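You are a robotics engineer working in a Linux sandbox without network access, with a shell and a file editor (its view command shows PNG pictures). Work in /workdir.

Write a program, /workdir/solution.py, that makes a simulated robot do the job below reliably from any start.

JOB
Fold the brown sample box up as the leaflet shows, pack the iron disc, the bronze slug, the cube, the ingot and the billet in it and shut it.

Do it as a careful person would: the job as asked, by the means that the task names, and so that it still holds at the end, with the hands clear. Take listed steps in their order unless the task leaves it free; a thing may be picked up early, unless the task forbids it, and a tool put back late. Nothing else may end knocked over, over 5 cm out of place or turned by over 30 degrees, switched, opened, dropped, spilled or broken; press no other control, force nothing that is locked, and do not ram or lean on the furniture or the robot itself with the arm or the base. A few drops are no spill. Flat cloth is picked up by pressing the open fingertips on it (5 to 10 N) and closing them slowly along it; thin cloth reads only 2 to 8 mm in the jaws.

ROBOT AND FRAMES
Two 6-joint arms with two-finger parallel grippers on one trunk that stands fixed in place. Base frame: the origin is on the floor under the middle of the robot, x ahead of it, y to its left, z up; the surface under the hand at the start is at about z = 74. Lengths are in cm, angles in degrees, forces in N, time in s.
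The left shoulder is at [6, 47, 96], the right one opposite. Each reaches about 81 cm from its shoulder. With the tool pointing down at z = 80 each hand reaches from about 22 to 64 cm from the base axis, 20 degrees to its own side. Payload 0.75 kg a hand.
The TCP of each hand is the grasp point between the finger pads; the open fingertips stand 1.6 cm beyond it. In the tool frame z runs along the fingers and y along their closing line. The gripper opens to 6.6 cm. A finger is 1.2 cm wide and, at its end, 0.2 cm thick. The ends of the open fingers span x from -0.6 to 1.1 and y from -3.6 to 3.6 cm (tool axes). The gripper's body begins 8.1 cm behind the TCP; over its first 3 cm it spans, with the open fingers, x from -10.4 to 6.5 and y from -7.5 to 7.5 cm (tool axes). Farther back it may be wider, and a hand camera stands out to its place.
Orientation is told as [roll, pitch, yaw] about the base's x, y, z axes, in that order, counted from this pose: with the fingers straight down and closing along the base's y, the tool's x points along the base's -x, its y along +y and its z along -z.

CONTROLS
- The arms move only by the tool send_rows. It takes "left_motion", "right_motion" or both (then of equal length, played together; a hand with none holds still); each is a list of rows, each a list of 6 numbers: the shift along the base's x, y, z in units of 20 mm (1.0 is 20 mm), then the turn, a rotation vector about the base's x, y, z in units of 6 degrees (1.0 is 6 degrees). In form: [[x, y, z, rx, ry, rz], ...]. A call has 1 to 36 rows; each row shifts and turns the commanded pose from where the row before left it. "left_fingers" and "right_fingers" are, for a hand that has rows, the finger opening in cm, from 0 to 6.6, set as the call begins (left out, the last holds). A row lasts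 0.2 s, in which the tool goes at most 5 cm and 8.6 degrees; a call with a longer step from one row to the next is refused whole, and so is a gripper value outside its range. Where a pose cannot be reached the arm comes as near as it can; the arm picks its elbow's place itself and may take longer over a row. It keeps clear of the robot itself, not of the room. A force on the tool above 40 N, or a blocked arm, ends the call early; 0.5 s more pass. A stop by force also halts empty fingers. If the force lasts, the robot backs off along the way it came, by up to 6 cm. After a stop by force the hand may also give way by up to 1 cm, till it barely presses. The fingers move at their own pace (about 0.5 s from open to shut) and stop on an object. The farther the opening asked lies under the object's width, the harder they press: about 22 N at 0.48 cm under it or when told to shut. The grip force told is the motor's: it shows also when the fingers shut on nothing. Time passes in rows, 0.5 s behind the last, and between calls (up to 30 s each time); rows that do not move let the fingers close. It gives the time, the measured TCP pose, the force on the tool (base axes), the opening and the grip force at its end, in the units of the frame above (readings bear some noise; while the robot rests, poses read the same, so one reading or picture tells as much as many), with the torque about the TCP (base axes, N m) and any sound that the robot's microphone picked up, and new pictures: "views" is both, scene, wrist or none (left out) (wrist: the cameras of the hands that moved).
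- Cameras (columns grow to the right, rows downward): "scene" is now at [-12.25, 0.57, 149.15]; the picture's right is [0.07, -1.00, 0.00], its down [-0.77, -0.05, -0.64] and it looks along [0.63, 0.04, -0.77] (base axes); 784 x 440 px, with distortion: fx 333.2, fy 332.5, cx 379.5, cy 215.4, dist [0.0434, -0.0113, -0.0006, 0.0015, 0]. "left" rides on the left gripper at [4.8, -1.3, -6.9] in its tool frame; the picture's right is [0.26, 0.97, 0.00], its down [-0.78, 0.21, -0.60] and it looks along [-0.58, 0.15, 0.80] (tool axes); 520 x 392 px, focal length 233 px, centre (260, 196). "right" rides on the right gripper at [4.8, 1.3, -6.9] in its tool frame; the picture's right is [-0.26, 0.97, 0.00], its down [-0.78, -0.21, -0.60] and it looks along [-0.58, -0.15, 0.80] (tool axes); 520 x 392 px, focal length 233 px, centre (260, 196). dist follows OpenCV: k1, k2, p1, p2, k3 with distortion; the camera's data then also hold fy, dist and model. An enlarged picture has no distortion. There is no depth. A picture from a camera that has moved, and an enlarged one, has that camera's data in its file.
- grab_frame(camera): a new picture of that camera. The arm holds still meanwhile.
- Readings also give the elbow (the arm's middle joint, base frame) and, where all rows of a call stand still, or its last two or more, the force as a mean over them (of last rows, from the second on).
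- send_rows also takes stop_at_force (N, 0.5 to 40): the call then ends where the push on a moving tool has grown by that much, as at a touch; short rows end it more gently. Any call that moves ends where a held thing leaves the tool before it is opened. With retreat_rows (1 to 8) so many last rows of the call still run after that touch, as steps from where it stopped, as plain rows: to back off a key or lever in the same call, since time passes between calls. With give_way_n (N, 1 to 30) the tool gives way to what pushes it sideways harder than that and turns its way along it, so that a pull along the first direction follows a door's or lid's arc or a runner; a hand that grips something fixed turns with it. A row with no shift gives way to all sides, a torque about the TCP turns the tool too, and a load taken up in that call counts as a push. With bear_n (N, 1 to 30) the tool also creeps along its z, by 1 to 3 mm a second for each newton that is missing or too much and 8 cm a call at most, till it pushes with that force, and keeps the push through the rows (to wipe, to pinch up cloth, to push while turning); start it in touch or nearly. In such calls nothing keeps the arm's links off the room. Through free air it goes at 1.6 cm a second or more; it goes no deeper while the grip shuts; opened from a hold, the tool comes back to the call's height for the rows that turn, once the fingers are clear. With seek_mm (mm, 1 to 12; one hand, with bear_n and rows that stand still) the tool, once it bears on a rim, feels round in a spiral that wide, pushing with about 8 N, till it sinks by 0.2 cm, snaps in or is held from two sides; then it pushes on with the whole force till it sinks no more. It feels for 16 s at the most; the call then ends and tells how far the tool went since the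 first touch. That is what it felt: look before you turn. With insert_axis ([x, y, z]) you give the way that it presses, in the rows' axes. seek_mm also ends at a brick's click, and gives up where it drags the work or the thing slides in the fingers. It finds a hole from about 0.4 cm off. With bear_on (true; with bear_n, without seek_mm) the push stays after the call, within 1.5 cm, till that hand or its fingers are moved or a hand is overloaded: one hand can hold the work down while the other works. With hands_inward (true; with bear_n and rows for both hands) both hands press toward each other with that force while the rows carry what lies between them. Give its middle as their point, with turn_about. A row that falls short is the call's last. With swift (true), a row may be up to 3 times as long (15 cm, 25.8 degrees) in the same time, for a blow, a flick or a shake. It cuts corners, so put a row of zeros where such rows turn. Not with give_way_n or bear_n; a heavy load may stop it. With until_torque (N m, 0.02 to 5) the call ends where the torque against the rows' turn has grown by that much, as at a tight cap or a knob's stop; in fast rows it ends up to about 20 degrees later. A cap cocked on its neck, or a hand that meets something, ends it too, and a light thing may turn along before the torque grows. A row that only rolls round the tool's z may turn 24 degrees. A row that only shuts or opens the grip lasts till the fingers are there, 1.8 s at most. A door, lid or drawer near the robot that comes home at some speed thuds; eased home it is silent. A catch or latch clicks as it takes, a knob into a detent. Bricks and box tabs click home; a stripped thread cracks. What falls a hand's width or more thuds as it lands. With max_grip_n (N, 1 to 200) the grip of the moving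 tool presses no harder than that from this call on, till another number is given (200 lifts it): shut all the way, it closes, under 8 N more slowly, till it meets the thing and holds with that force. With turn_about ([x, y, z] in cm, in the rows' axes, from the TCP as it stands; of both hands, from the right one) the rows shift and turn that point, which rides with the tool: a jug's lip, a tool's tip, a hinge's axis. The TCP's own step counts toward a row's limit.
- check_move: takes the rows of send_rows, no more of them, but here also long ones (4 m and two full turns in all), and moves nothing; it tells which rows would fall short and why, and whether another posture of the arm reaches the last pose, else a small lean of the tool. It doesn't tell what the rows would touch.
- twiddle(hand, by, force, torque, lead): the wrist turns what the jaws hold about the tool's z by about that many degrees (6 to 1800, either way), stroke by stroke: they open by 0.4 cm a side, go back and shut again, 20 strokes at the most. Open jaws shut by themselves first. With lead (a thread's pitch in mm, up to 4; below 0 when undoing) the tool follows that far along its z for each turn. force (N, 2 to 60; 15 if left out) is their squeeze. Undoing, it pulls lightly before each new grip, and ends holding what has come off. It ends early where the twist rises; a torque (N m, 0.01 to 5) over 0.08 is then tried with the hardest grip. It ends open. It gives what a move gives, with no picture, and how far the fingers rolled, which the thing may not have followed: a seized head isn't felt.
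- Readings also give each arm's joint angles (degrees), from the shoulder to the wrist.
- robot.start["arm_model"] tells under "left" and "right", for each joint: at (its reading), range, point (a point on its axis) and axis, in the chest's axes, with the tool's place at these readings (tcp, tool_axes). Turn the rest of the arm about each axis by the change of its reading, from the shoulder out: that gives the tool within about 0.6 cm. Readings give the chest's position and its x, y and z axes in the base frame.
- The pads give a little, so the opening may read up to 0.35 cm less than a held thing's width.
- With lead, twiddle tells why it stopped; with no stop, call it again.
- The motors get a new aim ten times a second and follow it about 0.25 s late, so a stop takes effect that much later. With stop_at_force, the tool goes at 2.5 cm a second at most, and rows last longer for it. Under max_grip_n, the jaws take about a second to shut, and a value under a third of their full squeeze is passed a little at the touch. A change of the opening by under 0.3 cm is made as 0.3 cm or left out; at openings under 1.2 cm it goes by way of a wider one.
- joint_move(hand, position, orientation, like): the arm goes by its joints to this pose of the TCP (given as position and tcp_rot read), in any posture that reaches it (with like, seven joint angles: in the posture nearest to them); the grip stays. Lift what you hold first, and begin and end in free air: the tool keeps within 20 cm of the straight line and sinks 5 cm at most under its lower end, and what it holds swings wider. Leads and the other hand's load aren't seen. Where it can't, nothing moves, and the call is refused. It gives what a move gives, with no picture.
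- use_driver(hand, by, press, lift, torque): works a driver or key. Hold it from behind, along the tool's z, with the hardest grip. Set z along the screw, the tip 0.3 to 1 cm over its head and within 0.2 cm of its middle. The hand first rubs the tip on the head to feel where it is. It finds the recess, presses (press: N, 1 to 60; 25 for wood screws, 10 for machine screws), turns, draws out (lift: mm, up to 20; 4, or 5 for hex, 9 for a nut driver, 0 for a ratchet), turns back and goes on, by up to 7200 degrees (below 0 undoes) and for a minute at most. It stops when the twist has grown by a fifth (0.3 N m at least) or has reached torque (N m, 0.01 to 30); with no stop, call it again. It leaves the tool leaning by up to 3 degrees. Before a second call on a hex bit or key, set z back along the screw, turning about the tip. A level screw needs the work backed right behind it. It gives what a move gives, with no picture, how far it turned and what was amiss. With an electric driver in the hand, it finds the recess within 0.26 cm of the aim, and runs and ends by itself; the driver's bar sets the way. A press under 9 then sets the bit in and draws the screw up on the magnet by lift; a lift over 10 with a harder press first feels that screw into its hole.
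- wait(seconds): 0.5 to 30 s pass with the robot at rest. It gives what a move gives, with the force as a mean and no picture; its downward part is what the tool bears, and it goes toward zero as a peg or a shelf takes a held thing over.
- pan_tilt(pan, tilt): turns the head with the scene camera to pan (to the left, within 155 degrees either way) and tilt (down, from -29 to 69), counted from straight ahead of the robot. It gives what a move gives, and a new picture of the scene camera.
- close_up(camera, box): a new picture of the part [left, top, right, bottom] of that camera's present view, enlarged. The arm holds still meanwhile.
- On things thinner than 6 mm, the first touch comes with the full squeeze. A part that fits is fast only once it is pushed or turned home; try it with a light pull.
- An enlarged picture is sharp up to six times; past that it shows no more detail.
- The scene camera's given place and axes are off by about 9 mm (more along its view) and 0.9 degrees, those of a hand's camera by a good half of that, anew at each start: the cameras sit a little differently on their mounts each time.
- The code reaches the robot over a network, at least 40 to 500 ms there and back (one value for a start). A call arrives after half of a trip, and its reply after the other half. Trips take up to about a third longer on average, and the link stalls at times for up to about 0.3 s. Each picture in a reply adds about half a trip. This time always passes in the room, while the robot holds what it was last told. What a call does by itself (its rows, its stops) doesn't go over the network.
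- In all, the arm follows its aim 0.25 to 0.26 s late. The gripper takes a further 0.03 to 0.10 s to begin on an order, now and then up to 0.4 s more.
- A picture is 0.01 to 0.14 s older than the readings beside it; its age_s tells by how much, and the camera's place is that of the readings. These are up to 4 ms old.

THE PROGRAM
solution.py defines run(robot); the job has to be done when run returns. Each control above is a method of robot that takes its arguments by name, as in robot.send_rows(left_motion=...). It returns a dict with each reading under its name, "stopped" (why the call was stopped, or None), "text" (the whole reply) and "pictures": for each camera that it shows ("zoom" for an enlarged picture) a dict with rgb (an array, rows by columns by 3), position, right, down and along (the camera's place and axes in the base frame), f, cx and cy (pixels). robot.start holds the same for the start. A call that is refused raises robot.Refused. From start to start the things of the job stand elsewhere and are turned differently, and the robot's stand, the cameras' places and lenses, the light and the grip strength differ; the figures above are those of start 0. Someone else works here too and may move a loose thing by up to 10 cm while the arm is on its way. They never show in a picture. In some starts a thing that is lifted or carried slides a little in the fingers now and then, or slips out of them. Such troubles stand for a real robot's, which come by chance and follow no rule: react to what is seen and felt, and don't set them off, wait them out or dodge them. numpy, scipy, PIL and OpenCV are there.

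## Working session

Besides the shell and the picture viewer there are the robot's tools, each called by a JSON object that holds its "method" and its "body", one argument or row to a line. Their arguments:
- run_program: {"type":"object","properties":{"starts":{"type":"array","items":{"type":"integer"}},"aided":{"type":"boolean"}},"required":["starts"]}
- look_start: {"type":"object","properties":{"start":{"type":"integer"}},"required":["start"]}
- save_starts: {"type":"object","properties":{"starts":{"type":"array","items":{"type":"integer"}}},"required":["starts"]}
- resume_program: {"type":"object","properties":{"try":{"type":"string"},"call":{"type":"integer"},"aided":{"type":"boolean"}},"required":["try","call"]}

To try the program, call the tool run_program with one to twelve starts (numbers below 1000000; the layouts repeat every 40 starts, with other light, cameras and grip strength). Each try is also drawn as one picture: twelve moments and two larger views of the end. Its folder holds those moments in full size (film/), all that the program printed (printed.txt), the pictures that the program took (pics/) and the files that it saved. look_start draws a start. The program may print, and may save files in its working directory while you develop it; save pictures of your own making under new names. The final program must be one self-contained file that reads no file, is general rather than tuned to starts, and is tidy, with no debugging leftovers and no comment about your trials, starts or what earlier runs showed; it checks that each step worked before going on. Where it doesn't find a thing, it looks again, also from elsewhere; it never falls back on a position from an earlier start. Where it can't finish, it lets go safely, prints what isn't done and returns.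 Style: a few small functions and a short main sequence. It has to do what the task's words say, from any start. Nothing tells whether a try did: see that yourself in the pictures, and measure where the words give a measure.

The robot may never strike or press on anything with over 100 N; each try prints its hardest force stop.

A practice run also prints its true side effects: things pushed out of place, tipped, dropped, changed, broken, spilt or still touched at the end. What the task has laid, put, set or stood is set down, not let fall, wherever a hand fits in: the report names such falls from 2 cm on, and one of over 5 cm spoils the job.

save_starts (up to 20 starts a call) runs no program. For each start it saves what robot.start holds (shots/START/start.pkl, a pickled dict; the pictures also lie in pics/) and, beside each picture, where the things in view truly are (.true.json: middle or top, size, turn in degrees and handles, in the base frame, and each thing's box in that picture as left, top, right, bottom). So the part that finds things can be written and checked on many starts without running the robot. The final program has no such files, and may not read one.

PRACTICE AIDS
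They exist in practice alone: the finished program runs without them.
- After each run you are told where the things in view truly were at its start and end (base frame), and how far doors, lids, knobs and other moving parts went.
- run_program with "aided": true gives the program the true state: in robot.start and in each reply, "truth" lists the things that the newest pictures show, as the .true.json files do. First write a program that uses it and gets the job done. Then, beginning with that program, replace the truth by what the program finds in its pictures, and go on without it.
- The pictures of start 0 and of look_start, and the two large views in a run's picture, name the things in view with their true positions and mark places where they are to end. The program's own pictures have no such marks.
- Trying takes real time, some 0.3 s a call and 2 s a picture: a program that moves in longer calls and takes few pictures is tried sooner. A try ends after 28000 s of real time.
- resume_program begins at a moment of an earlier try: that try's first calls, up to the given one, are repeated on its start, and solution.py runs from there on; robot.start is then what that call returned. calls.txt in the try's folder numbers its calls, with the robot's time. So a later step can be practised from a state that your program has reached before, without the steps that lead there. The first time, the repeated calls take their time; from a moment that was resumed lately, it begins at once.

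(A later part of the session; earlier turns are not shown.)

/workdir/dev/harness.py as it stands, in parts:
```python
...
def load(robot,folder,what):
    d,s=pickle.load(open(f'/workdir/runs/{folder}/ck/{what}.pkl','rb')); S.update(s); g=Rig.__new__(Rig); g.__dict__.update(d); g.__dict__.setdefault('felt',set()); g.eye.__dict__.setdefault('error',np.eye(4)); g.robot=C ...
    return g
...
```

```bash
cd /workdir && cat src/p6_fold.py src/p7_main.py
```

```text
# ---------------------------------------------------------------- folding

def crease_side(g, s, x):
    """Pinch the back ear from its edge to the slit beside it and tip it up, which takes the side along."""
    h, name, width = g.right, f'{SIDE[s]} side', 4 + .03 * s
    g.changing = {name: (-4, 20, 42)}
    if abs(g.box['x'] - x) > .6 or abs(wrap(g.box['yaw'] - 180)) > 5 or abs(g.box['y'] + 7) > 3:
        hold(g, g.left, -5, (x, -7), x=1.5, width=5)
    release(g, g.left)

    def P(B, k, u, z, roll):
        return B @ tip((s * u, 9.7, z), rot(-s * Y, roll) @ axes(-Z, k * s * X), k * width / 2)

    def path(B, k):
        return [P(B, k, 14, 8, -7), P(B, k, 14, 0, -7), P(B, k, 12.5, 0, 0), B @ bend(name, 45) @ P(np.eye(4), k, 13, 0, 0)]
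    B, k = reach(g, h, path, (s, -s))

    def outer_tip():
        return s * apply(inv(B) @ h.at @ inv(tip(FREE, np.eye(3), k * h.width / 2)), FREE)[0]
    g.move(h, P(B, k, 14, 2.5, -7), width=5)
    g.move(h, P(B, k, 14, 1.5, -7), width=width)
    g.move(h, P(B, k, 14, -.2, -8), P(B, k, 12.6, -.2, -8), step=.35)
    u = outer_tip()
    g.move(h, (P(B, k, u - .3, -.1, 1), -8 * Z), step=.3)
    g.move(h, *[h.aim] * 3, (P(B, k, u, -.1, .5), -5 * Z), width=0)
    if h.width < 3.5:
        raise Trouble('the ear is not between the fingers')
    B = shift(B, s * (outer_tip() - 13.38) * B[:3, 0])
    pinch = inv(B) @ pose(np.r_[h.at[:2, 3], h.aim[2, 3]], h.aim[:3, :3])
    g.move(h, *[B @ bend(name, a) @ pinch for a in np.linspace(3, 45, 14)])
    g.wait(1)
    g.move(h, *[(B @ bend(name, a) @ pinch, FREE) for a in np.linspace(41, 23, 5)])
    g.grip(h, 4.6, rows=1)
    g.move(h, shift(h.aim, -3 * h.aim[:3, 2]), step=.7)
    lift(g, h, 5)


def raise_side(g, s, x):
    """Get a finger pad under the creased side and sweep it far enough over that it springs back to upright."""
    h, name = g.right, f'{SIDE[s]} side'
    g.changing = {name: (12, 82, 100), f'{SIDE[s]} front ear': (-30, -1, 10), f'{SIDE[s]} back ear': (-30, -1, 10)}
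    end = (-3, 1.9) if g.box[name] > 60 else (-2.8, 2.2)
    hold(g, g.left, -5, (x, -7), (37, -7) if s > 0 else (44.5, -7), x=-1.5 * s, width=5)
    way = [(5.3, .4), (4, .45), (3.4, 1.7), (2.3, 2.8), (.1, 3.5), (-1.8, 3.1), (-2.5, 2.5)]

    def P(B, k, u, z):
        return B @ tip((s * (9.15 + u), 4.5, z), rot(X, -14) @ rot(Y, 5 * (s > 0)) @ axes(-Z, k * s * X), k * 3.3)
    B, k = reach(g, h, lambda B, k: [P(B, k, *w) for w in [(5.3, 9)] + way], (1, -1))
    g.move(h, P(B, k, 5.3, 1.5), width=6.6)
    g.move(h, *[P(B, k, *w) for w in way], (P(B, k, *end), B[:3, :3] @ (-3 * s, 0, -3)), step=.5)
    g.wait(5)
    g.move(h, *[(P(B, k, *w), FREE) for w in way[:-4:-1]], P(B, k, 2, 3.5), step=.5)
    lift(g, h, 7)


def fold_ear(g, h, s, end, top):
    """Swing an ear of an upright side inward with the closed fingertips."""
    side, name = f'{SIDE[s]} side', f"{SIDE[s]} {'front' if end < 0 else 'back'} ear"
    g.changing = {name: (-10, .6 * top - 2, 115), side: (66, g.box[side], 98)}

    def P(B, o, a):
        point = (s * (9.15 + np.interp(a, [0, 90], [1.9, 2.4])), end * 12.02, -.5)
        return tip(apply(B @ bend(side, 84) @ bend(name, a), point), lean(o[0] * h.side, 30, o[1]))
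    angles = np.linspace(np.clip(g.box[name], -18, 0) - 35, top, 20)
    B, o = reach(g, h, lambda B, o: [shift(P(B, o, angles[0]), 6 * Z)] + [P(B, o, a) for a in angles[::2]],
                 [(toward, closing) for toward in (105, 90, 75) for closing in (90, -90)], 0)
    g.move(h, P(B, o, angles[0]), width=0, step=1.5)
    g.move(h, *[P(B, o, a) for a in angles])
    g.wait(4)
    g.move(h, *[P(B, o, a) for a in np.linspace(top, 55, 8)], shift(P(B, o, 55), 7 * Z), step=1.5)


def front_ear(g, s, x):
    release(g, g.left)
    hold(g, g.right, 4, (x, -7), (37, -7), (42, -7))
    fold_ear(g, g.left, s, -1, 132)


def back_ear(g, s):
    hold(g, g.left, -2.5, (41 + s, 5), (42, 5))
    fold_ear(g, g.right, s, 1, 155)


def crease_wall(g, h, end, place):
    """One hand pins the flat wall; the other takes the box by its near side and rocks it up about the wall's fold."""
    name = 'front wall' if end < 0 else 'back wall'
    g.changing = {name: (0, 17, 50)}
    hold(g, h, -4 * end, place)
    release(g, h)
    hold(g, h.other, 10.3 * end, width=0, force=18, tilt=32, rolls=(0, 180))

    def P(B, k, a, z=1.8):
        return B @ tip(apply(bend(name, -a), (9.15, -2.5 * end, z)), rot(X, (28 - a) * end) @ axes(-Z, k * X))
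    B, k = reach(g, h, lambda B, k: [P(B, k, 0, 9)] + [P(B, k, a) for a in np.linspace(0, 45, 5)], (1, -1))
    g.move(h, P(B, k, 0, 5.5), width=5.6)
    g.move(h, P(B, k, 0), step=1)
    g.grip(h, 0, rows=4)
    g.move(h, *[P(B, k, a) for a in np.linspace(0, 45, 12)])
    g.wait(4)
    g.move(h, *[P(B, k, a) for a in np.linspace(45, 20, 5)])
    lift(g, h.other)
    g.move(h, *[P(B, k, a) for a in np.linspace(20, 0, 5)])
    g.grip(h, 5.6, rows=2)
    lift(g, h, 8)


def brace(g):
    """The right hand holds the floor down with one finger and the near side upright with the other."""
    h = g.right

    def P(B, k, z):
        return B @ tip((8.6, 5, z), rot(X, -28) @ axes(-Z, k * X))
    if h.holding != 'brace':
        B, k = reach(g, h, lambda B, k: [P(B, k, 9), P(B, k, CARD)], (1, -1))
        g.move(h, P(B, k, 6), width=6.6)
        land(g, h, P(B, k, CARD), 6.6, 18)
        g.move(h, *[shift(h.aim, -1.2 * B[:3, 0])] * 4, width=0, max_grip_n=7, step=.3)
        h.holding = 'brace'


def at_wall(B, k, u, z, tilt=0, width=0):
    """The tool pose that has the inner fingertip u outside the front wall's fold and z over the table."""
    return B @ tip((0, -8.16 - u, z), rot(X, tilt) @ axes(-Z, -k * Y), -k * width / 2)


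def latch(g, h, B, k):
    """Squeeze the two layers of the front wall together and stroke the inner one down till its tabs click home."""
    def P(*place):
        return at_wall(B, k, *place)
    outward = -B[:3, 1]
    g.move(h, (P(-.5, 1.4), FREE))
    g.grip(h, 2.8, rows=2)
    g.move(h, P(-1.1, 1.2), (P(-1.1, .2), -5 * Z), step=.4)
    g.move(h, (P(-1.1, .3), FREE))
    g.grip(h, 0, rows=5)
    for u, force in ((-.9, 5), (-.6, 10), (-.4, 14), (-.3, 18)):
        if h.width > 1.1:
            g.move(h, *[(P(u, .4), force * outward)] * 3, step=.3)
    for squeeze, force in ((12, 0), (12, 5), (15, 5), (10, 0)):
        if not g.clicks:
            relax(g, h)
            g.move(h, P(-.5, h.aim[2, 3] - TABLE - 1.7), P(-.5, 2.2), width=1.5, step=.3)
            g.move(h, *[(P(-.45, 2.2), force * outward)] * 6, width=0, max_grip_n=squeeze)
            g.move(h, *[(P(-.45, .7), force * outward - 20 * Z)] * 3, step=.2)
    relax(g, h)
    g.grip(h, 5, rows=2, max_grip_n=200)
    lift(g, h)
    g.move(h, P(-1.8, 7, 35), width=0)
    g.move(h, P(-1.8, 4, 35), step=.4)
    g.move(h, *[(P(-1.8, 3.8, 35), -20 * Z)] * 6)
    lift(g, h)


def roll_over(g):
    """Lift the front wall and roll its end over the ears; one that is bent already is stood up with the outer finger."""
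    h, g.clicks = g.left, 0
    names = 'front wall', 'wall top', 'inner wall', 'left front ear', 'right front ear', 'left side', 'right side'
    g.changing = dict.fromkeys(names[:3], (0, 89, 110))
    if (apart(floor(g), flat(42, -7, 180)) > (1.2, 6)).any():
        hold(g, g.right, 4, (42, -7))
        lift(g, g.right)
    brace(g)
    if 'wall top' in g.felt:
        first, then, up = 3.3, 3.3, [(4, 5.9, 50), (-1.7, 5.9, 50)]
        over = [(-2.5, 4.8, 25), (-2.8, 3.4, 10)]
    else:
        first, then, up = 0, 5, [(10.6, 1.4, 30), (9, 1.5, 30), (7.9, 3.6, 30), (6, 5.8, 30), (3.2, 7.2, 25), (2.2, 7.3, 20)]
        over = [(0, 7.8, 18), (-1.6, 7.3, 15), (-2.6, 6.3, 12), (-3, 4.8, 8), (-2.9, 3.4, 5)]

    def path(B, k):
        start = at_wall(B, k, *up[0], first)
        return [shift(start, 6 * Z)] + [at_wall(B, k, *w, first) for w in up] + [at_wall(B, k, -2.8, 1.2, 0, then)]
    B, k = reach(g, h, path, (1, -1))
    g.move(h, shift(path(B, k)[1], 1.6 * Z), width=first)
    g.move(h, *path(B, k)[1:-1], step=.7)
    g.felt.add('wall top')
    over += [(-2.8, 2.2, 3), (-2.8, 1.4, 0)]
    g.move(h, *[(at_wall(B, k, *w, then), -3 * Z * (w[1] < 7)) for w in over], width=then, step=.5)
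    latch(g, h, B, k)
    if g.clicks:
        g.felt.add('inner wall')
        g.box.update(dict.fromkeys(names, 89.5))
        g.changing = {}
    g.move(g.right, (g.right.aim, FREE))
    g.grip(g.right, 6.6, rows=2, max_grip_n=200)
    lift(g, g.right)


def lid_slope(g):
    """The angle at which the lid's far end is seen from the back wall's fold."""
    return g.box['back wall'] + .77 * g.box['lid']


def raise_lid(g):
    """Take the lid by its flap and swing it up; it sinks back to where its wings and flap can be reached."""
    h, g.changing = g.right, {'back wall': (0, 34, 96)}
    hold(g, g.left, 2, (37.5, 4), (43.5, 5))
    start = lid_slope(g)

    def P(B, k, a, y=28.5, pitch=0):
        return B @ bend('back wall', a) @ tip((0, y, CARD / 2), rot(X, pitch) @ axes(-Y, k * Z))
    B, k = reach(g, h, lambda B, k: [shift(P(B, k, start, 33, 15), 5 * Z), P(B, k, start, 33, 15),
                                     P(B, k, start, 28.5, 15), P(B, k, 45), P(B, k, 92)], (1, -1))
    g.move(h, P(B, k, start, 33, 15), width=5)
    g.move(h, P(B, k, start, 29, 15), P(B, k, start + 10, 28.5, 5), P(B, k, start + 15), step=1)
    g.grip(h, 0)
    g.move(h, *[P(B, k, a) for a in np.linspace(start + 15, 92, 14)])
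    g.wait(4)
    g.move(h, *[P(B, k, a) for a in np.linspace(90, 55, 8)])
    g.grip(h, 4)
    g.move(h, P(B, k, 55, 34))
    g.box['lid'] = -1.3


def tilting(g):
    return {'back wall': (g.box['back wall'] - 16, g.box['back wall'], g.box['back wall'] + 17)}


def see_lid(g):
    look(g, tilting(g))
    return frames(g.box)['lid']


def crease_wing(g, s):
    """Clamp a wing of the raised lid and roll it inward."""
    h, name = g.right, f'{SIDE[s]} wing'
    g.changing = {**tilting(g), name: (-5, 58, 72)}
    hold(g, g.left, 2, (41.2 + 2.3 * s, 5))
    start = g.box[name]

    def P(F, k, a, y=23.2):
        return F @ bend(name, a) @ tip((s * 11, y, CARD / 2), rot(Z, -s * 10) @ axes(-Y, k * Z))
    F, k = reach(g, h, lambda F, k: [P(F, k, start, 31)] + [P(F, k, a) for a in np.linspace(start, 110, 6)], (1, -1), where=see_lid)
    g.move(h, P(F, k, start, 29), width=4)
    g.move(h, P(F, k, start), step=1)
    g.grip(h, 0)
    g.move(h, *[P(F, k, a) for a in np.linspace(start, 110, 16)])
    g.wait(5)
    g.move(h, *[P(F, k, a) for a in np.linspace(110, 70, 8)])
    g.grip(h, 2.4)
    g.move(h, P(F, k, 70, 32))


def hem_wing(g, s):
    """Slide the half open jaws over a creased wing and squeeze it flat on the lid; it springs back to square."""
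    h, name = g.right, f'{SIDE[s]} wing'
    g.changing = {**tilting(g), name: (20, 98, 110)}
    hold(g, g.left, 2, (41.2 + 2.3 * s, 5))
    wide, narrow = [(3, 25, -1.9, 4), (-1.2, 25, -1.9, 4)], [(-1.2, 20, -.8), (-1.4, 12), (-1.9, 4), (-2, 0)]

    def P(F, k, u, roll, z=-.5, width=2.6, y=23):
        return F @ tip((s * (8.8 + u), y, z), rot(Y, s * roll) @ axes(-Y, k * Z), -k * width / 2)
    F, k = reach(g, h, lambda F, k: [P(F, k, *wide[0], 31)] + [P(F, k, *w) for w in wide + narrow], (1, -1), where=see_lid)
    g.move(h, P(F, k, *wide[0], 29), width=4)
    g.move(h, *[P(F, k, *w) for w in wide], step=.7)
    g.move(h, *[P(F, k, *w) for w in narrow], width=2.6, step=.3)
    g.grip(h, 0)
    if .15 < h.width < 1:
        g.felt.add(name)
    g.wait(1.5 if h.width < .6 else 4)
    g.grip(h, 6.6)
    g.move(h, P(F, k, -2, 0, y=34))


def crease_flap(g, top=105):
    """Bend the flap part of the way only: its spring against the front wall is what keeps the lid shut."""
    h = g.right
    g.changing = {**tilting(g), 'flap': (0, 56, 110)}
    hold(g, g.left, -3, (42.5, 5), (37, 7))
    start = g.box['flap']

    def P(F, k, a, y=28.4):
        give = bend('back wall', -12 * min(a - start, 90) / 90)
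        return F @ give @ bend('flap', a) @ tip((0, y, CARD / 2), axes(-Y, k * Z))
    F, k = reach(g, h, lambda F, k: [P(F, k, start, 34)] + [P(F, k, a) for a in np.linspace(start, top, 6)], (1, -1), where=see_lid)
    g.move(h, P(F, k, start, 33), width=3)
    g.move(h, P(F, k, start), step=1)
    g.grip(h, 0)
    g.move(h, *[P(F, k, a) for a in np.linspace(start, top, 16)])
    g.wait(1)
    g.move(h, *[P(F, k, a) for a in np.linspace(top, 58, 8)])
    g.grip(h, 2)
    g.move(h, P(F, k, 58, 34))


def fold(g):
    def step(what, name, least, act, *arguments):
        ensure(g, what, lambda: g.box[name] >= least, lambda: act(g, *arguments))
    for s, x in ((-1, 38), (1, 44.5)):
        step(f'crease the {SIDE[s]} side', f'{SIDE[s]} side', 11, crease_side, s, x)
        step(f'raise the {SIDE[s]} side', f'{SIDE[s]} side', 76, raise_side, s, x)
    for s, x in ((-1, 37), (1, 42)):
        step(f'fold the {SIDE[s]} front ear in', f'{SIDE[s]} front ear', 62, front_ear, s, x)
    step('crease the front wall', 'front wall', 9, crease_wall, g.right, -1, (42, -7))
    ensure(g, 'roll the front wall over', lambda: 'inner wall' in g.felt, lambda: roll_over(g))
    for s in (-1, 1):
        step(f'fold the {SIDE[s]} back ear in', f'{SIDE[s]} back ear', 85, back_ear, s)
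    step('crease the back wall', 'back wall', 9, crease_wall, g.left, 1, (40, 5))
    step('raise the back wall', 'back wall', 26, raise_lid)
    for s in (1, -1):
        name = f'{SIDE[s]} wing'
        step(f'crease the {name}', name, 25, crease_wing, s)
        ensure(g, f'fold the {name}', lambda: name in g.felt and g.box[name] > 86, lambda: hem_wing(g, s))
    step('fold the flap', 'flap', 42, crease_flap)


# ---------------------------------------------------------------- packing and shutting

FINGER = np.array([(.35, 0, 1.7, .4), (.3, .3, 0, .9), (0, .8, -2, 1.55), (0, .8, -4, 2.2)])
FINGER = np.vstack([np.linspace(a, b, 4) for a, b in zip(FINGER, FINGER[1:])])


def finger_gap(things, T, width):
    """How far the fingers, taken as rows of growing spheres, stay from the things at each of the tool poses T."""
    centres = np.vstack([(FINGER[:, :3] + Y * width / 2) * (1, k, 1) for k in (1, -1)])
    return (things.query(apply(T, centres))[0] - np.tile(FINGER[:, 3], 2)).min(-1)


def top_face(name):
    rim = top_rim(name)[0][::4]
    return np.vstack([rim, rim * (.4, .4, 1)])


def clutter(g, name, level):
    """All that stands above this level and might be in the way of the named sample."""
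    board = ground(np.arange(-8, 8.1, .5), np.arange(-12, 12.1, .5), 1).reshape(-1, 3)
    others = [apply(S, top_face(other)) for other, S in g.samples.items() if other != name]
    points = np.vstack([box_points(g.box, .5), apply(g.board, board), *others])
    return KDTree(points[points[:, 2] > level + .5])


def grasps(g, name):
    """The roomiest ways to take a sample: the tool's pose in the sample's frame, the width there and the opening."""
    kind, S, found = SAMPLES[name], g.samples[name], []
    things = clutter(g, name, S[2, 3])
    for turn in range(0, 360, 30 if kind.round else 90):
        across = kind.length if turn % 180 else kind.width
        for tilt, spare in ((0, 2.2), (0, 1.3), (20, 2.2), (-20, 2.2), (20, 1.3), (-20, 1.3)):
            T, opening = tip(.4 * Z, rot(Z, turn) @ rot(Y, tilt) @ axes(-Z, Y)), min(6.6, across + spare)
            merit = min(finger_gap(things, S @ T, opening), .7) + .3 * spare - .015 * abs(tilt) - .4 * (across > kind.width)
            found.append((merit + .05 * abs((S @ T)[0, 1]), T, across, opening))
    found.sort(key=lambda grasp: -grasp[0])
    return [grasp[1:] for grasp in found[:6] if grasp[0] > found[0][0] - .2]


def places(g, name, grasp, opening):
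    """Poses in the box, near the sample's usual place, that leave room for it and the fingers; two opposite turns."""
    things, (x0, y0) = clutter(g, name, TABLE + CARD), SAMPLES[name].place
    x, y, yaw = np.mgrid[-10:11, -8:9, 0:180:30].reshape(3, -1)
    x, y, yaw = (v[(abs(x + x0) < 7) & (abs(y + y0) < 5.5)] for v in (x + x0, y + y0, yaw))
    for turn in (0, 180):
        spots = flat(x, y, yaw + turn, CARD)
        S = floor(g) @ spots
        gap = np.minimum(finger_gap(things, S @ grasp, opening), things.query(apply(S, top_face(name)))[0].min(1) - .2)
        askew = abs(yaw - 90) * (not SAMPLES[name].round)
        yield spots[np.argmax(np.minimum(gap, .4) - .1 * np.hypot(x - x0, y - y0) - .003 * askew)]


def packed(g, name):
    return name in g.felt and within(floor(g), g.samples[name][:3, 3], (8, 7))


def pack_sample(g, name):
    """Carry a sample just over the wall and set it down on the box's floor."""
    h = g.left
    if (apart(floor(g), flat(37, 7, 180)) > (2.5, 12)).any():
        hold(g, h, 7, (37, 7), width=4)
        release(g, h)
    same_board(g)
    see_sample(g, name)

    def path(option):
        grasp, _, _, spot = option
        take, put = g.samples[name] @ grasp, floor(g) @ spot @ grasp
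        entry = shift(put, -max(spot[1, 3] + 3, 0) * floor(g)[:3, 1] + 5.15 * Z)
        over = shift(take, (entry[2, 3] - take[2, 3]) * Z)
        return [shift(take, 9 * Z), take, over, blend(over, entry, .5), entry, shift(put, 2.8 * Z), put]
    options = [(grasp, across, opening, spot) for grasp, across, opening in grasps(g, name)
               for spot in places(g, name, grasp, across + .9)]
    options = [option for option in options if apart(g.samples[name], floor(g) @ option[3])[1] < 150]
    option = _, across, opening, _ = g.approach(h, path, options)
    S = g.samples[name]
    if not still_there(g, h, name):
        raise Trouble('it has been moved')
    g.samples[name] = shift(S, (g.samples[name] - S)[:3, 3])
    look(g)
    _, take, *way, put = path(option)
    g.move(h, shift(take, 3.5 * Z), width=opening)
    g.move(h, take, step=.8)
    g.grip(h, 0)
    held = h.width
    if held < SAMPLES[name].width - .6:
        raise Trouble('it is not in the fingers')
    try:
        g.move(h, shift(take, 1.5 * Z), *way, shift(put, Z), step=3)
    except Trouble:
        if h.width > held - .5:
            g.move(h, shift(h.aim, (way[0][2, 3] + .5 - h.aim[2, 3]) * Z), way[0], take, step=1)
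        raise
    g.move(h, put, step=.4)
    g.grip(h, held + .9)
    g.samples[name] = put @ inv(option[0])
    g.felt.add(name)
    lift(g, h, 12)
    park(g, h)
    look(g)
    see_sample(g, name)


def pack(g):
    hold(g, g.left, -3, (37, 7))
    release(g, g.left)
    for name in SAMPLES:
        see_sample(g, name)
    for name in SAMPLES:
        ensure(g, f'pack the {name}', lambda: packed(g, name), lambda: pack_sample(g, name), tries=8)


def shove(g, y):
    """Push the box to the right by its front wall, to where the right hand can swing the lid over."""
    h = g.left

    def path(B, k):
        P = tip((0, -8.6, 1.5), rot(X, 35) @ axes(-Z, k * X))
        return [B @ shift(P, (0, -1.9, 7.5)), B @ shift(P, -1.9 * Y), flat(37.5, y, 180) @ P]
    B, k = reach(g, h, path, (1, -1))
    over, *way = path(B, k)
    g.move(h, shift(over, -4 * Z), width=6.6)
    g.move(h, *way, step=1)
    g.box.update(x=37.5, y=y, yaw=180)
    g.move(h, shift(h.aim, 2 * Y))
    lift(g, h)


def shut_lid(g):
    """One finger pushes the lid over from behind while the other tucks the flap in past the front wall."""
    h, width, pitch, inset = g.right, 6, 63, -6.1
    g.changing = {'back wall': (0, 87, 96), 'lid': (-3, 94, 100), 'flap': (30, 85, 110)}
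    see_lid(g)
    start = lid_slope(g)

    def P(B, k, a, u, b, z=-.05):
        lid = B @ bend('back wall', min(a, 90)) @ bend('lid', max(a - 90, 0))
        return lid @ tip((0, 27.9 + u, z), rot(X, -b) @ axes(-Y, k * Z), -k * width / 2)
    way = [(start, 2, 8, -1.5), (start, -2.2, 8, -1.5)]
    way += [(a, -2.2, b) for a, b in np.linspace((start, 8), (100, pitch + 3), 16)]
    way += [(102, -3.2, pitch + 3), (104, -4.4, pitch + 2)] + [(a, inset, pitch) for a in np.linspace(106, 170, 18)]
    home = [(173, inset, pitch + 6), (176, inset, pitch + 16), (180, inset, 96)]
    B, k = reach(g, h, lambda B, k: [P(B, k, *w) for w in [(start, 9, 8, -1.5)] + way[::2] + home], (1, -1))
    g.move(h, *[P(B, k, *w) for w in way], width=width, step=1.5)
    g.move(h, *[P(B, k, *w) for w in home], step=.7)
    g.move(h, (h.aim, -6 * Z))
    g.wait(4)
    lift(g, h, 6)


def shut(g):
    ensure(g, 'push the box aside', lambda: g.box['y'] < -15, lambda: shove(g, -18))
    ensure(g, 'shut the lid', lambda: g.box['back wall'] + g.box['lid'] > 175, lambda: shut_lid(g))


def put_board_back(g):
    """Slide the board to where it lay, stopping short of the box if that is in the way."""
    home = g.board_home
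    overlap = box_points(g.box)[:, 1].max() + 1.5 - apply(home, prism(BOARD, 1))[:, 1].min()
    ensure(g, 'put the board back', lambda: (apart(g.board, home) < (3.5, 15)).all(),
           lambda: slide_board(g, shift(home, np.clip(overlap, 0, 2.5) * Y), []))


def get_ready(g):
    for h in (g.left, g.right):
        park(g, h)
    g.eye = Eye(g)
    survey(g)
    calibrate(g)
    survey(g)
    g.board_home = g.board
    make_room(g)
    place_blank(g, 38, -7)


def run(robot):
    g = Rig(robot)
    to_do = [get_ready, fold, pack, shut, put_board_back]
    try:
        while to_do:
            to_do[0](g)
            to_do.pop(0)
    except (Trouble, Unfinished) as problem:
        let_go(g)
        print(f'Stopped: {problem}.  Not done:', ', '.join(step.__name__.replace('_', ' ') for step in to_do))
```

```bash
cd /workdir && awk 'length>120 {print FILENAME":"FNR": "length}' src/*.py; cat dev/ed.py; cat dev/sol_full.py; cat dev/harness.py; cat dev/dry.py; python3 -m pyflakes dev/prog.py 2>&1 | head
```

```text
src/p2_arms.py:90: 121
src/p3_vision.py:275: 126
src/p4_calibrate.py:29: 132
src/p4_calibrate.py:35: 123
src/p4_calibrate.py:62: 122
src/p6_fold.py:16: 124
src/p6_fold.py:156: 121
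src/p6_fold.py:168: 125
src/p6_fold.py:234: 132
src/p6_fold.py:254: 123
src/p6_fold.py:276: 132
src/p7_main.py:35: 124
F={n[1]:'/workdir/src/'+n for n in('p1_geometry.py','p2_arms.py','p3_vision.py','p4_calibrate.py','p5_moves.py','p6_fold.py','p7_main.py')}
def sub(k,a,b,n=1):
    f=F.get(str(k),k); s=open(f).read(); assert s.count(a)>=1,('missing',f,a)
    assert n==0 or s.count(a)==1,('ambiguous',f,a); open(f,'w').write(s.replace(a,b))
def func(k,name,new):
    """replace a top-level def (up to the next top-level statement)"""
    import re
    f=F[str(k)]; s=open(f).read(); a=s.index(f'\ndef {name}(')+1; m=re.search(r'\n\n\n(?=\S)|\n\n(?=#)',s[a:]); b=a+m.start() if m else len(s.rstrip('\n'))
    open(f,'w').write(s[:a]+new.strip('\n')+s[b:])
import sys; sys.path.insert(0,'/workdir/dev')
from harness import *
import prog
def run(robot):
    S['tries']=5; probe()
    guarded(lambda: prog.run(Counter(robot)))
"""dev wrapper: logs vision against truth, saves looks and checkpoints"""
import sys,pickle,time,builtins,traceback,os; sys.path.insert(0,'/workdir/dev')
import prog
from prog import *
np.set_printoptions(precision=2,suppress=True,linewidth=200)
S=dict(n=0,tr={},g=None,stop=None,t0=time.time(),looks=0,seen={},steps=0,notes=[],skip=0)
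F=open('log.txt','w')
def log(*a): builtins.print(f"#{S['n']}",*a,file=F,flush=True)
def note(*a): log('PRINT',*a); S['notes'].append(f"#{S['n']} "+' '.join(map(str,a))[:110])
prog.print=note
short=lambda n:''.join(w[0] for w in n.split())
class Counter:
    def __init__(s,robot): s.robot=robot; s.start=robot.start; s.Refused=robot.Refused; s.take(robot.start)
    def take(s,r):
        S['fresh']=set()
        for t in r.get('truth',[]):
            n=t['name'].replace('brown sample box','').replace('lid wing','wing').replace('lid flap','flap').strip() or 'box'; S['tr'][n]=t; S['fresh'].add(n)
    def __getattr__(s,k):
        def call(**a):
            r=getattr(s.robot,k)(**a); S['n']+=1; S['t']=r.get('time_s',S.get('t',0))
            if 'truth' in r and r.get('pictures'): s.take(r)
            if 'heard' in r['text']: log('HEARD',r['text'].split('heard')[1][:40].split('\n')[0])
            if r.get('stopped'): log('STOP',k,r['stopped'][:160])
            if 'short' in r['text']: log('SHORT',[l[:160] for l in r['text'].split('\n') if 'short' in l])
            if k in('send_rows','joint_move') and S['g'] is not None:
                h=a.get('hand') or ('left' if 'left_motion' in a else 'right'); S['last']=h
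            return r
        return call
_call=Rig.call
def call(g,control,h=None,**a):
    S['g']=g; r=_call(g,control,h,**a)
    if h is not None: log('   ',control[:4],h.name[0],sys._getframe(2).f_code.co_name,'e',(h.at-h.aim)[:3,3].round(1),'F',np.round(r[h.name+'_ft_force']),'w',h.width,'at',h.at[:3,3].round(1))
    return r
Rig.call=call
_margin=Rig.approach
def approach(g,h,path,options,width=5):
    M=[]; m0=g.margin
    def margin(*a): M.append(m0(*a)); return M[-1]
    g.margin=margin
    try: return _margin(g,h,path,options,width)
    finally:
        del g.margin
        if len(M)>1: log('  margins',h.name[0],np.clip([m[0] for m in M],-99,99).round()[:12],h.q.round())
Rig.approach=approach
_mis=BoxView.misfit
def misfit(v,b):
    m=_mis(v,b); T=S['tr']; S['looks']+=1; o=''; f=sys._getframe(1).f_locals; ranges=f['ranges']; g=S['g']
    if 'box' in S['fresh']: o+='d'+str(np.array([b['x']-T['box']['centre'][0],b['y']-T['box']['centre'][1],wrap(b['yaw']-T['box']['yaw'])]))+(' TILT %s'%T['box']['tilt'])*int(T['box']['tilt']>0)
    for n in HINGES:
        if n in S['fresh'] and (n in ranges or abs(b[n]-T[n]['now'])>5 and abs(T[n]['now']-S['seen'].get(n,0))>2): o+=' %s %.0f/%.0f%s'%(short(n),b[n],T[n]['now'],'!'*int(abs(b[n]-T[n]['now'])>6)); S['seen'][n]=T[n]['now']
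        elif n in ranges: o+=' %s %.0f/?'%(short(n),b[n])
    log('look %.1f %.1f %.1f'%(b['x'],b['y'],b['yaw']),o,'mis %.1f'%m)
    os.makedirs('looks',exist_ok=True)
    if ranges or m>18: pickle.dump(dict(pic={k:x for k,x in g.reply['pictures']['zoom'].items()},camera=v.pic.camera,before=g.box,ranges=ranges,after=b,board=g.board,truth={n:T[n] for n in S['fresh']}),open('looks/%04d.pkl'%S['n'],'wb'))
    return m
BoxView.misfit=misfit
_see=prog.see_sample
def see_sample(g,name):
    P=_see(g,name); t=S['tr'].get(name); log('sample',name,P[:3,3],(P[:2,3]-t['centre'][:2]) if name in S['fresh'] else '?'); return P
prog.see_sample=see_sample
_board=prog.see_board
def see_board(g):
    P=_board(g); t=S['tr'].get('round robin board'); log('board',P[:2,3],round(np.degrees(np.arctan2(P[1,0],P[0,0]))),(P[:2,3]-t['centre'][:2]) if 'round robin board' in S['fresh'] else '?'); return P
prog.see_board=see_board
class Stop(Exception): pass
def save(g,name):
    d={k:v for k,v in g.__dict__.items() if k not in('robot','reply')}; e=g.eye.g; g.eye.g=None
    os.makedirs('ck',exist_ok=True); pickle.dump((d,{k:S[k] for k in('n','steps')}),open(f'ck/{name}.pkl','wb')); g.eye.g=e
_ensure=prog.ensure
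def ensure(g,what,done,act,*a,**k):
    if S['skip']:
        if what!=S['skip']: return
        S['skip']=0
    if what==S['stop']: save(g,what); log('STEP',what); raise Stop
    log('STEP',what,'t=%.0f'%S.get('t',0)); save(g,what); n=[0]
    def act2():
        n[0]+=1
        if n[0]>1: S['notes'].append(f"#{S['n']} retry {what}"); log('RETRY',what)
        if n[0]>S.get('tries',9) and 'blank' not in what: raise Stop
        act()
    _ensure(g,what,done,act2,*a,**k)
prog.ensure=ensure
def load(robot,folder,what):
    d,s=pickle.load(open(f'/workdir/runs/{folder}/ck/{what}.pkl','rb')); S.update(s); g=Rig.__new__(Rig); g.__dict__.update(d); g.__dict__.setdefault('felt',set()); g.eye.__dict__.setdefault('error',np.eye(4)); g.robot=Counter(robot); g.reply=robot.start; g.eye.g=g; S['g']=g
    return g
def guarded(f):
    try: f()
    except Stop: note('stopped')
    except (Unfinished,Trouble) as e: note('FAILED',repr(e))
    except Exception: note('CRASH'); builtins.print(traceback.format_exc()[-400:])
    builtins.print('; '.join(S['notes'])[:900],'| real %.0fs'%(time.time()-S['t0']))
def truth(g,label,names,cams=('scene','right','left')):
    got={}
    for c in cams:
        g.robot.grab_frame(camera=c)
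        got.update({n:S['tr'][n]['now'] for n in names if n in S['fresh']})
        if len(got)==len(names): break
    h=g.left; log('T',label,' '.join('%s %.1f'%(short(n),got[n]) for n in names if n in got),'w',h.width,'clicks',g.clicks,apply(inv(floor(g)),h.at[:3,3]).round(2))
def which(robot,run,what):
    """the start whose checkpoint has these arm postures"""
    import glob
    for f in glob.glob(f'/workdir/runs/{run}_start*/ck/{what}.pkl'):
        d,s=pickle.load(open(f,'rb'))
        if all(np.abs(d[n].told[:3,3]-robot.start[n+'_position']).max()<.06 for n in('left','right')): return f.split('/')[3]

_match=prog.match_sample
def match_sample(g,pic,name,xs,ys):
    r=_match(g,pic,name,xs,ys); t=S['tr'].get(name); log('  match',name,'hand' if pic.f<240 else 'scene','%.2f'%r[0],(np.array(r[1:3])-t['centre'][:2]).round(1) if t else ''); return r
prog.match_sample=match_sample
def probe():
    """extra pictures for practice runs"""
    _still=prog.still_there
    def still_there(g,h,name):
        S0=g.samples[name]; pic=hand_photo(g,h); prog.spot_sample(g,name,pic,apply(S0,top_rim(name)[0]),4); g.samples[name]=S0
        pickle.dump((g.reply['pictures'][h.name],pic.camera,h.gain,name,S0),open('looks/hand%04d.pkl'%S['n'],'wb'))
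        return _still(g,h,name)
    prog.still_there=still_there
    _move=Rig.move
    def move(g,h,*a,**k):
        _move(g,h,*a,**k); f=sys._getframe(1)
        if f.f_code.co_name=='grip': f=f.f_back
        if f.f_code.co_name=='hem_wing': truth(g,'hem',[f.f_locals['name'],'back wall'],('right',)); log('   yaw',S['tr']['box']['yaw'] if 'box' in S['fresh'] else '')
    Rig.move=move
"""kinematic dry run of the steps after calibration, with looks that report what is expected"""
import sys,pickle,os,time; sys.path.insert(0,'/workdir/dev'); os.chdir('/tmp')
import prog
from prog import *
np.set_printoptions(precision=1,suppress=True,linewidth=200)
d,_=pickle.load(open(f'/workdir/runs/{sys.argv[1]}/ck/crease the left side.pkl','rb'))
g=Rig.__new__(Rig); g.__dict__.update(d); N=[0,0]
def call(g,control,h=None,**a):
    N[0]+=1
    g.clicks+=1
    if h:
        h.q,h.at=h.q_aim,h.aim; w=a.get(h.name+'_fingers')
        if w is not None: h.width=w if w>0 else {'crease_side':3.95,'pack_sample':4.}.get(sys._getframe(2).f_code.co_name if sys._getframe(2).f_code.co_name!='grip' else sys._getframe(3).f_code.co_name,.3)
        if control=='send_rows':
            rows=np.array(a[h.name+'_motion']); assert len(rows)<=36 and np.linalg.norm(rows[:,:3],axis=1).max()<2.5 and np.linalg.norm(rows[:,3:],axis=1).max()<8.6/6
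    g.reply={'text':'heard: click','stopped':None,h.name+'_ft_force':[0,0,0]} if h else {'text':''}
    return g.reply
Rig.call=call
def look(g,ranges={},*a,**k): N[1]+=1; return floor(g)
def after(name,effect):
    f=getattr(prog,name)
    def w(g,*a,**k): f(g,*a,**k); effect(g,*a)
    setattr(prog,name,w)
after('crease_side',lambda g,s,x:g.box.update({SIDE[s]+' side':20}))
after('raise_side',lambda g,s,x:g.box.update({SIDE[s]+' side':83}))
after('fold_ear',lambda g,h,s,end,top:g.box.update({SIDE[s]+(' front ear' if end<0 else ' back ear'):75 if end<0 else 95}))
after('crease_wall',lambda g,h,end,p:g.box.update({'front wall' if end<0 else 'back wall':17}))
after('roll_over',lambda g:g.box.update({'front wall':90}))
after('crease_wing',lambda g,s:g.box.update({SIDE[s]+' wing':52}))
after('shut_lid',lambda g:g.box.update({'back wall':87,'lid':94}))
after('raise_lid',lambda g:g.box.update({'back wall':34}))
after('hem_wing',lambda g,s:g.box.update({SIDE[s]+' wing':101}))
after('crease_flap',lambda g:g.box.update({'flap':54}))
after('shove',lambda g,y:g.box.update(x=37.5,y=y))
if 0:after('pack_sample',lambda g,n:g.samples.update({n:floor(g)@flat(*SAMPLES[n].place,0,CARD)}))
g.clicks=0; g.felt=set()
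prog.look=look; prog.reach.__defaults__=tuple(look if callable(v) else v for v in prog.reach.__defaults__)
for n in SAMPLES: g.samples[n]=g.board@flat(*{'iron disc':(4,8.5),'bronze slug':(-4,4.2),'cube':(4,0),'ingot':(-4,-4.2),'billet':(4,-8.5)}[n],0,1)
prog.see_sample=lambda g,n,*a,**k:g.samples[n]; prog.see_board=lambda g:g.board; prog.still_there=lambda *a:True
_a=Rig.approach
def approach(g,h,path,options,width=5):
    if len(options)>1:
        m=max(g.margin(h,path(o),width)[0] for o in options)
        if m<8: print('   margin',round(m,1),h.name,sys._getframe(2).f_code.co_name)
    return _a(g,h,path,options,width)
Rig.approach=approach
_e=prog.ensure
def ensure(g,what,*a,**k): print(what,N,end='; '); _e(g,what,*a,**k)
prog.ensure=ensure
prog.fold(g); prog.pack(g); prog.shut(g); g.board_home=flat(41,8,86); prog.put_board_back(g); print('done',N)
python3.13: No module named pyflakes
```

```bash
cd /workdir && ls runs/102_start40 && python3 - <<'E'
import json,glob
f=sorted(glob.glob('shots/0/pics/*scene*.true.json'))[0]
d=json.load(open(f))
for t in (d if isinstance(d,list) else d.get('things',d)): print(json.dumps(t)[:330])
E
for s in 2 10 19 13 5 16 40 48 47 57 46 44; do echo == $s; grep -E "T hem" runs/102_start$s/log.txt | sed -E 's/ clicks.*//' | awk '{printf "%s %s w%s | ", $4,$5,$NF}' | cut -c1-400; echo; done
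```

```text
calls.txt
ck
film
film.png
log.txt
looks
pics
printed.txt
solution.py
{"name": "brown sample box", "centre": [40.3, -19.9, 74.1], "size": [18.3, 16.3, 0.3], "yaw": -179.0, "tilt": 0, "foot_top_z": [74.0, 74.3], "box": [434, 219, 503, 279]}
{"name": "iron disc", "centre": [47.8, 10.4, 75.9], "size": [4.2, 4.2, 1.8], "yaw": -101.0, "tilt": 0, "foot_top_z": [75.0, 76.8], "box": [351, 209, 365, 223]}
{"name": "brown sample box inside", "top": [40.3, -20.1, 74.3], "size": [15.6, 12.6], "yaw": -179.0}
{"name": "bronze slug", "centre": [43.4, 18.3, 75.9], "size": [3.2, 3.2, 1.8], "yaw": -94.0, "tilt": 0, "foot_top_z": [75.0, 76.8], "box": [322, 220, 334, 233]}
{"name": "cube", "centre": [39.4, 10.2, 76.0], "size": [2.2, 2.2, 2.1], "yaw": -87.0, "tilt": 0, "foot_top_z": [75.0, 77.1], "box": [350, 234, 359, 245]}
{"name": "ingot", "centre": [35.0, 18.1, 75.9], "size": [5.0, 2.8, 1.8], "yaw": -80.0, "tilt": 0, "foot_top_z": [75.0, 76.8], "box": [313, 246, 333, 259]}
{"name": "billet", "centre": [31.0, 10.0, 75.9], "size": [4.2, 1.8, 1.8], "yaw": -73.0, "tilt": 0, "foot_top_z": [75.0, 76.8], "box": [342, 261, 360, 273]}
{"name": "round robin board", "centre": [39.2, 14.2, 74.5], "size": [16.0, 24.0, 1.0], "yaw": -89.0, "tilt": 0, "foot_top_z": [74.0, 75.0], "box": [303, 207, 372, 285]}
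{"name": "brown sample box inner wall", "centre": [40.1, -4.4, 74.1], "handles": [[40.0, -3.0, 74.1]], "moves": "turns", "axis": [1.0, 0.01, 0.0], "pivot": [40.1, -6.6, 74.1], "now": 0.0, "shut_open": [90.0, 0.0], "box": [399, 219, 417, 274]}
{"name": "brown sample box right side", "centre": [28.9, -20.1, 74.1], "moves": "turns", "axis": [-0.01, 1.0, 0.0], "pivot": [31.1, -20.1, 74.1], "now": 0.0, "shut_open": [90.0, 0.0], "box": [438, 276, 505, 296]}
{"name": "brown sample box right front ear", "centre": [28.7, -9.4, 74.1], "handles": [[29.1, -7.2, 74.1]], "moves": "turns", "axis": [1.0, 0.01, 0.0], "pivot": [28.7, -12.3, 74.1], "now": -0.0, "shut_open": [90.0, 0.0], "box": [416, 276, 439, 292]}
{"name": "brown sample box wall top", "centre": [40.1, -6.9, 74.1], "moves": "turns", "axis": [1.0, 0.01, 0.0], "pivot": [40.1, -7.3, 74.1], "now": -0.0, "shut_open": [90.0, 0.0], "box": [416, 219, 420, 274]}
{"name": "brown sample box front wall", "centre": [40.1, -9.5, 74.1], "moves": "turns", "axis": [1.0, 0.01, 0.0], "pivot": [40.2, -11.8, 74.1], "now": -0.0, "shut_open": [90.0, 0.0], "box": [418, 219, 438, 277]}
{"name": "brown sample box right back ear", "centre": [29.0, -30.5, 74.1], "handles": [[29.5, -32.4, 74.1]], "moves": "turns", "axis": [-1.0, -0.01, 0.0], "pivot": [28.9, -27.9, 74.1], "now": 0.0, "shut_open": [90.0, 0.0], "box": [502, 280, 526, 297]}
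{"name": "brown sample box back wall", "centre": [40.4, -30.4, 74.1], "moves": "turns", "axis": [-1.0, -0.01, 0.0], "pivot": [40.4, -28.1, 74.1], "now": -0.0, "shut_open": [90.0, 0.0], "box": [491, 222, 522, 280]}
{"name": "brown sample box left side", "centre": [51.7, -19.8, 74.1], "moves": "turns", "axis": [0.01, -1.0, 0.0], "pivot": [49.4, -19.8, 74.1], "now": 0.0, "shut_open": [90.0, 0.0], "box": [434, 208, 490, 222]}
== 2
rw 61.6 w5.99 | rw 105.8 w5.99 | rw 138.1 w6.01 | rw 172.0 w6.01 | rw 97.6 w6.01 | bw 32.3 w6.01 | lw 62.5 w6.01 | lw 89.0 w5.99 | lw 121.8 w5.99 | lw 172.0 w5.99 | lw 114.8 w5.99 | bw 32.8 w5.99 | 

== 10
rw 61.9 w5.98 | rw 107.5 w5.98 | rw 136.3 w5.98 | rw 172.0 w5.98 | rw 100.5 w5.98 | bw 32.3 w5.98 | bw 29.4 w5.98 | lw 87.2 w5.98 | lw 117.9 w5.98 | lw 171.4 w5.98 | lw 118.1 w5.98 | bw 31.9 w5.98 | 

== 19
rw 61.8 w6.01 | rw 107.2 w6.01 | rw 135.7 w6.01 | rw 167.2 w6.01 | rw 100.0 w6.01 | bw 29.2 w6.01 | lw 62.3 w5.97 | lw 92.4 w5.97 | lw 123.1 w6.0 | lw 168.7 w6.0 | lw 119.2 w6.0 | bw 30.0 w6.0 | 

== 13
rw 61.8 w6.02 | rw 101.5 w6.02 | rw 136.9 w6.02 | rw 172.0 w6.02 | rw 102.4 w6.02 | bw 33.1 w6.02 | bw 29.8 w6.02 | lw 88.2 w6.02 | lw 121.9 w6.02 | lw 172.0 w6.02 | lw 116.2 w6.02 | bw 32.2 w6.02 | 

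== 5
rw 62.8 w6.05 | rw 100.7 w6.05 | rw 132.7 w6.05 | rw 172.0 w6.05 | rw 98.9 w6.05 | bw 31.8 w6.05 | bw 29.7 w6.05 | lw 90.6 w6.05 | lw 121.3 w6.07 | lw 172.0 w6.07 | lw 116.3 w6.07 | bw 32.1 w6.07 | 

== 16
rw 62.2 w6.02 | rw 107.2 w6.02 | rw 137.0 w6.02 | rw 170.1 w6.02 | rw 102.0 w6.02 | bw 34.4 w6.02 | lw 62.3 w6.02 | lw 87.6 w6.02 | lw 119.9 w6.02 | lw 172.0 w6.02 | lw 116.0 w6.02 | bw 32.8 w6.02 | 

== 40
rw 61.7 w6.04 | rw 102.3 w6.04 | rw 136.5 w6.04 | rw 172.0 w6.04 | rw 102.4 w6.04 | bw 34.0 w6.04 | bw 31.5 w6.04 | lw 90.5 w6.04 | lw 119.6 w6.04 | lw 172.0 w6.04 | lw 113.3 w6.04 | bw 34.0 w6.04 | 

== 48
rw 61.7 w6.07 | rw 105.0 w6.07 | rw 133.5 w6.07 | rw 172.0 w6.07 | rw 99.2 w6.07 | bw 31.8 w6.07 | bw 29.4 w6.07 | lw 95.3 w6.07 | lw 126.7 w6.07 | lw 172.0 w6.07 | lw 106.9 w6.07 | bw 31.3 w6.07 | 

== 47
rw 62.0 w5.97 | rw 101.1 w5.97 | rw 136.7 w5.97 | rw 172.0 w6.01 | rw 100.1 w6.01 | bw 32.0 w6.01 | bw 29.4 w5.97 | lw 89.4 w5.97 | lw 120.9 w5.97 | lw 172.0 w5.97 | lw 118.8 w5.97 | bw 31.7 w5.97 | 

== 57
rw 62.1 w6.01 | rw 101.4 w6.01 | rw 138.7 w6.05 | rw 172.0 w6.05 | rw 97.3 w6.05 | bw 32.0 w6.05 | bw 28.5 w6.05 | lw 83.9 w6.05 | lw 116.5 w6.05 | lw 155.6 w6.05 | lw 111.2 w6.05 | bw 31.5 w6.05 | 

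== 46
rw 61.6 w5.98 | rw 101.9 w5.98 | rw 135.6 w5.98 | rw 172.0 w5.98 | rw 98.0 w6.0 | bw 30.3 w6.0 | bw 29.1 w6.0 | lw 87.0 w6.0 | lw 121.2 w6.0 | lw 172.0 w6.0 | lw 116.6 w6.0 | bw 32.2 w6.0 | 

== 44
rw 61.7 w6.01 | rw 102.3 w6.01 | rw 136.5 w6.01 | rw 172.0 w6.01 | rw 97.3 w6.01 | bw 33.1 w6.01 | bw 29.7 w5.98 | lw 86.8 w5.98 | lw 121.3 w6.01 | lw 172.0 w6.01 | lw 117.3 w5.98 | bw 32.7 w5.98 | 
```

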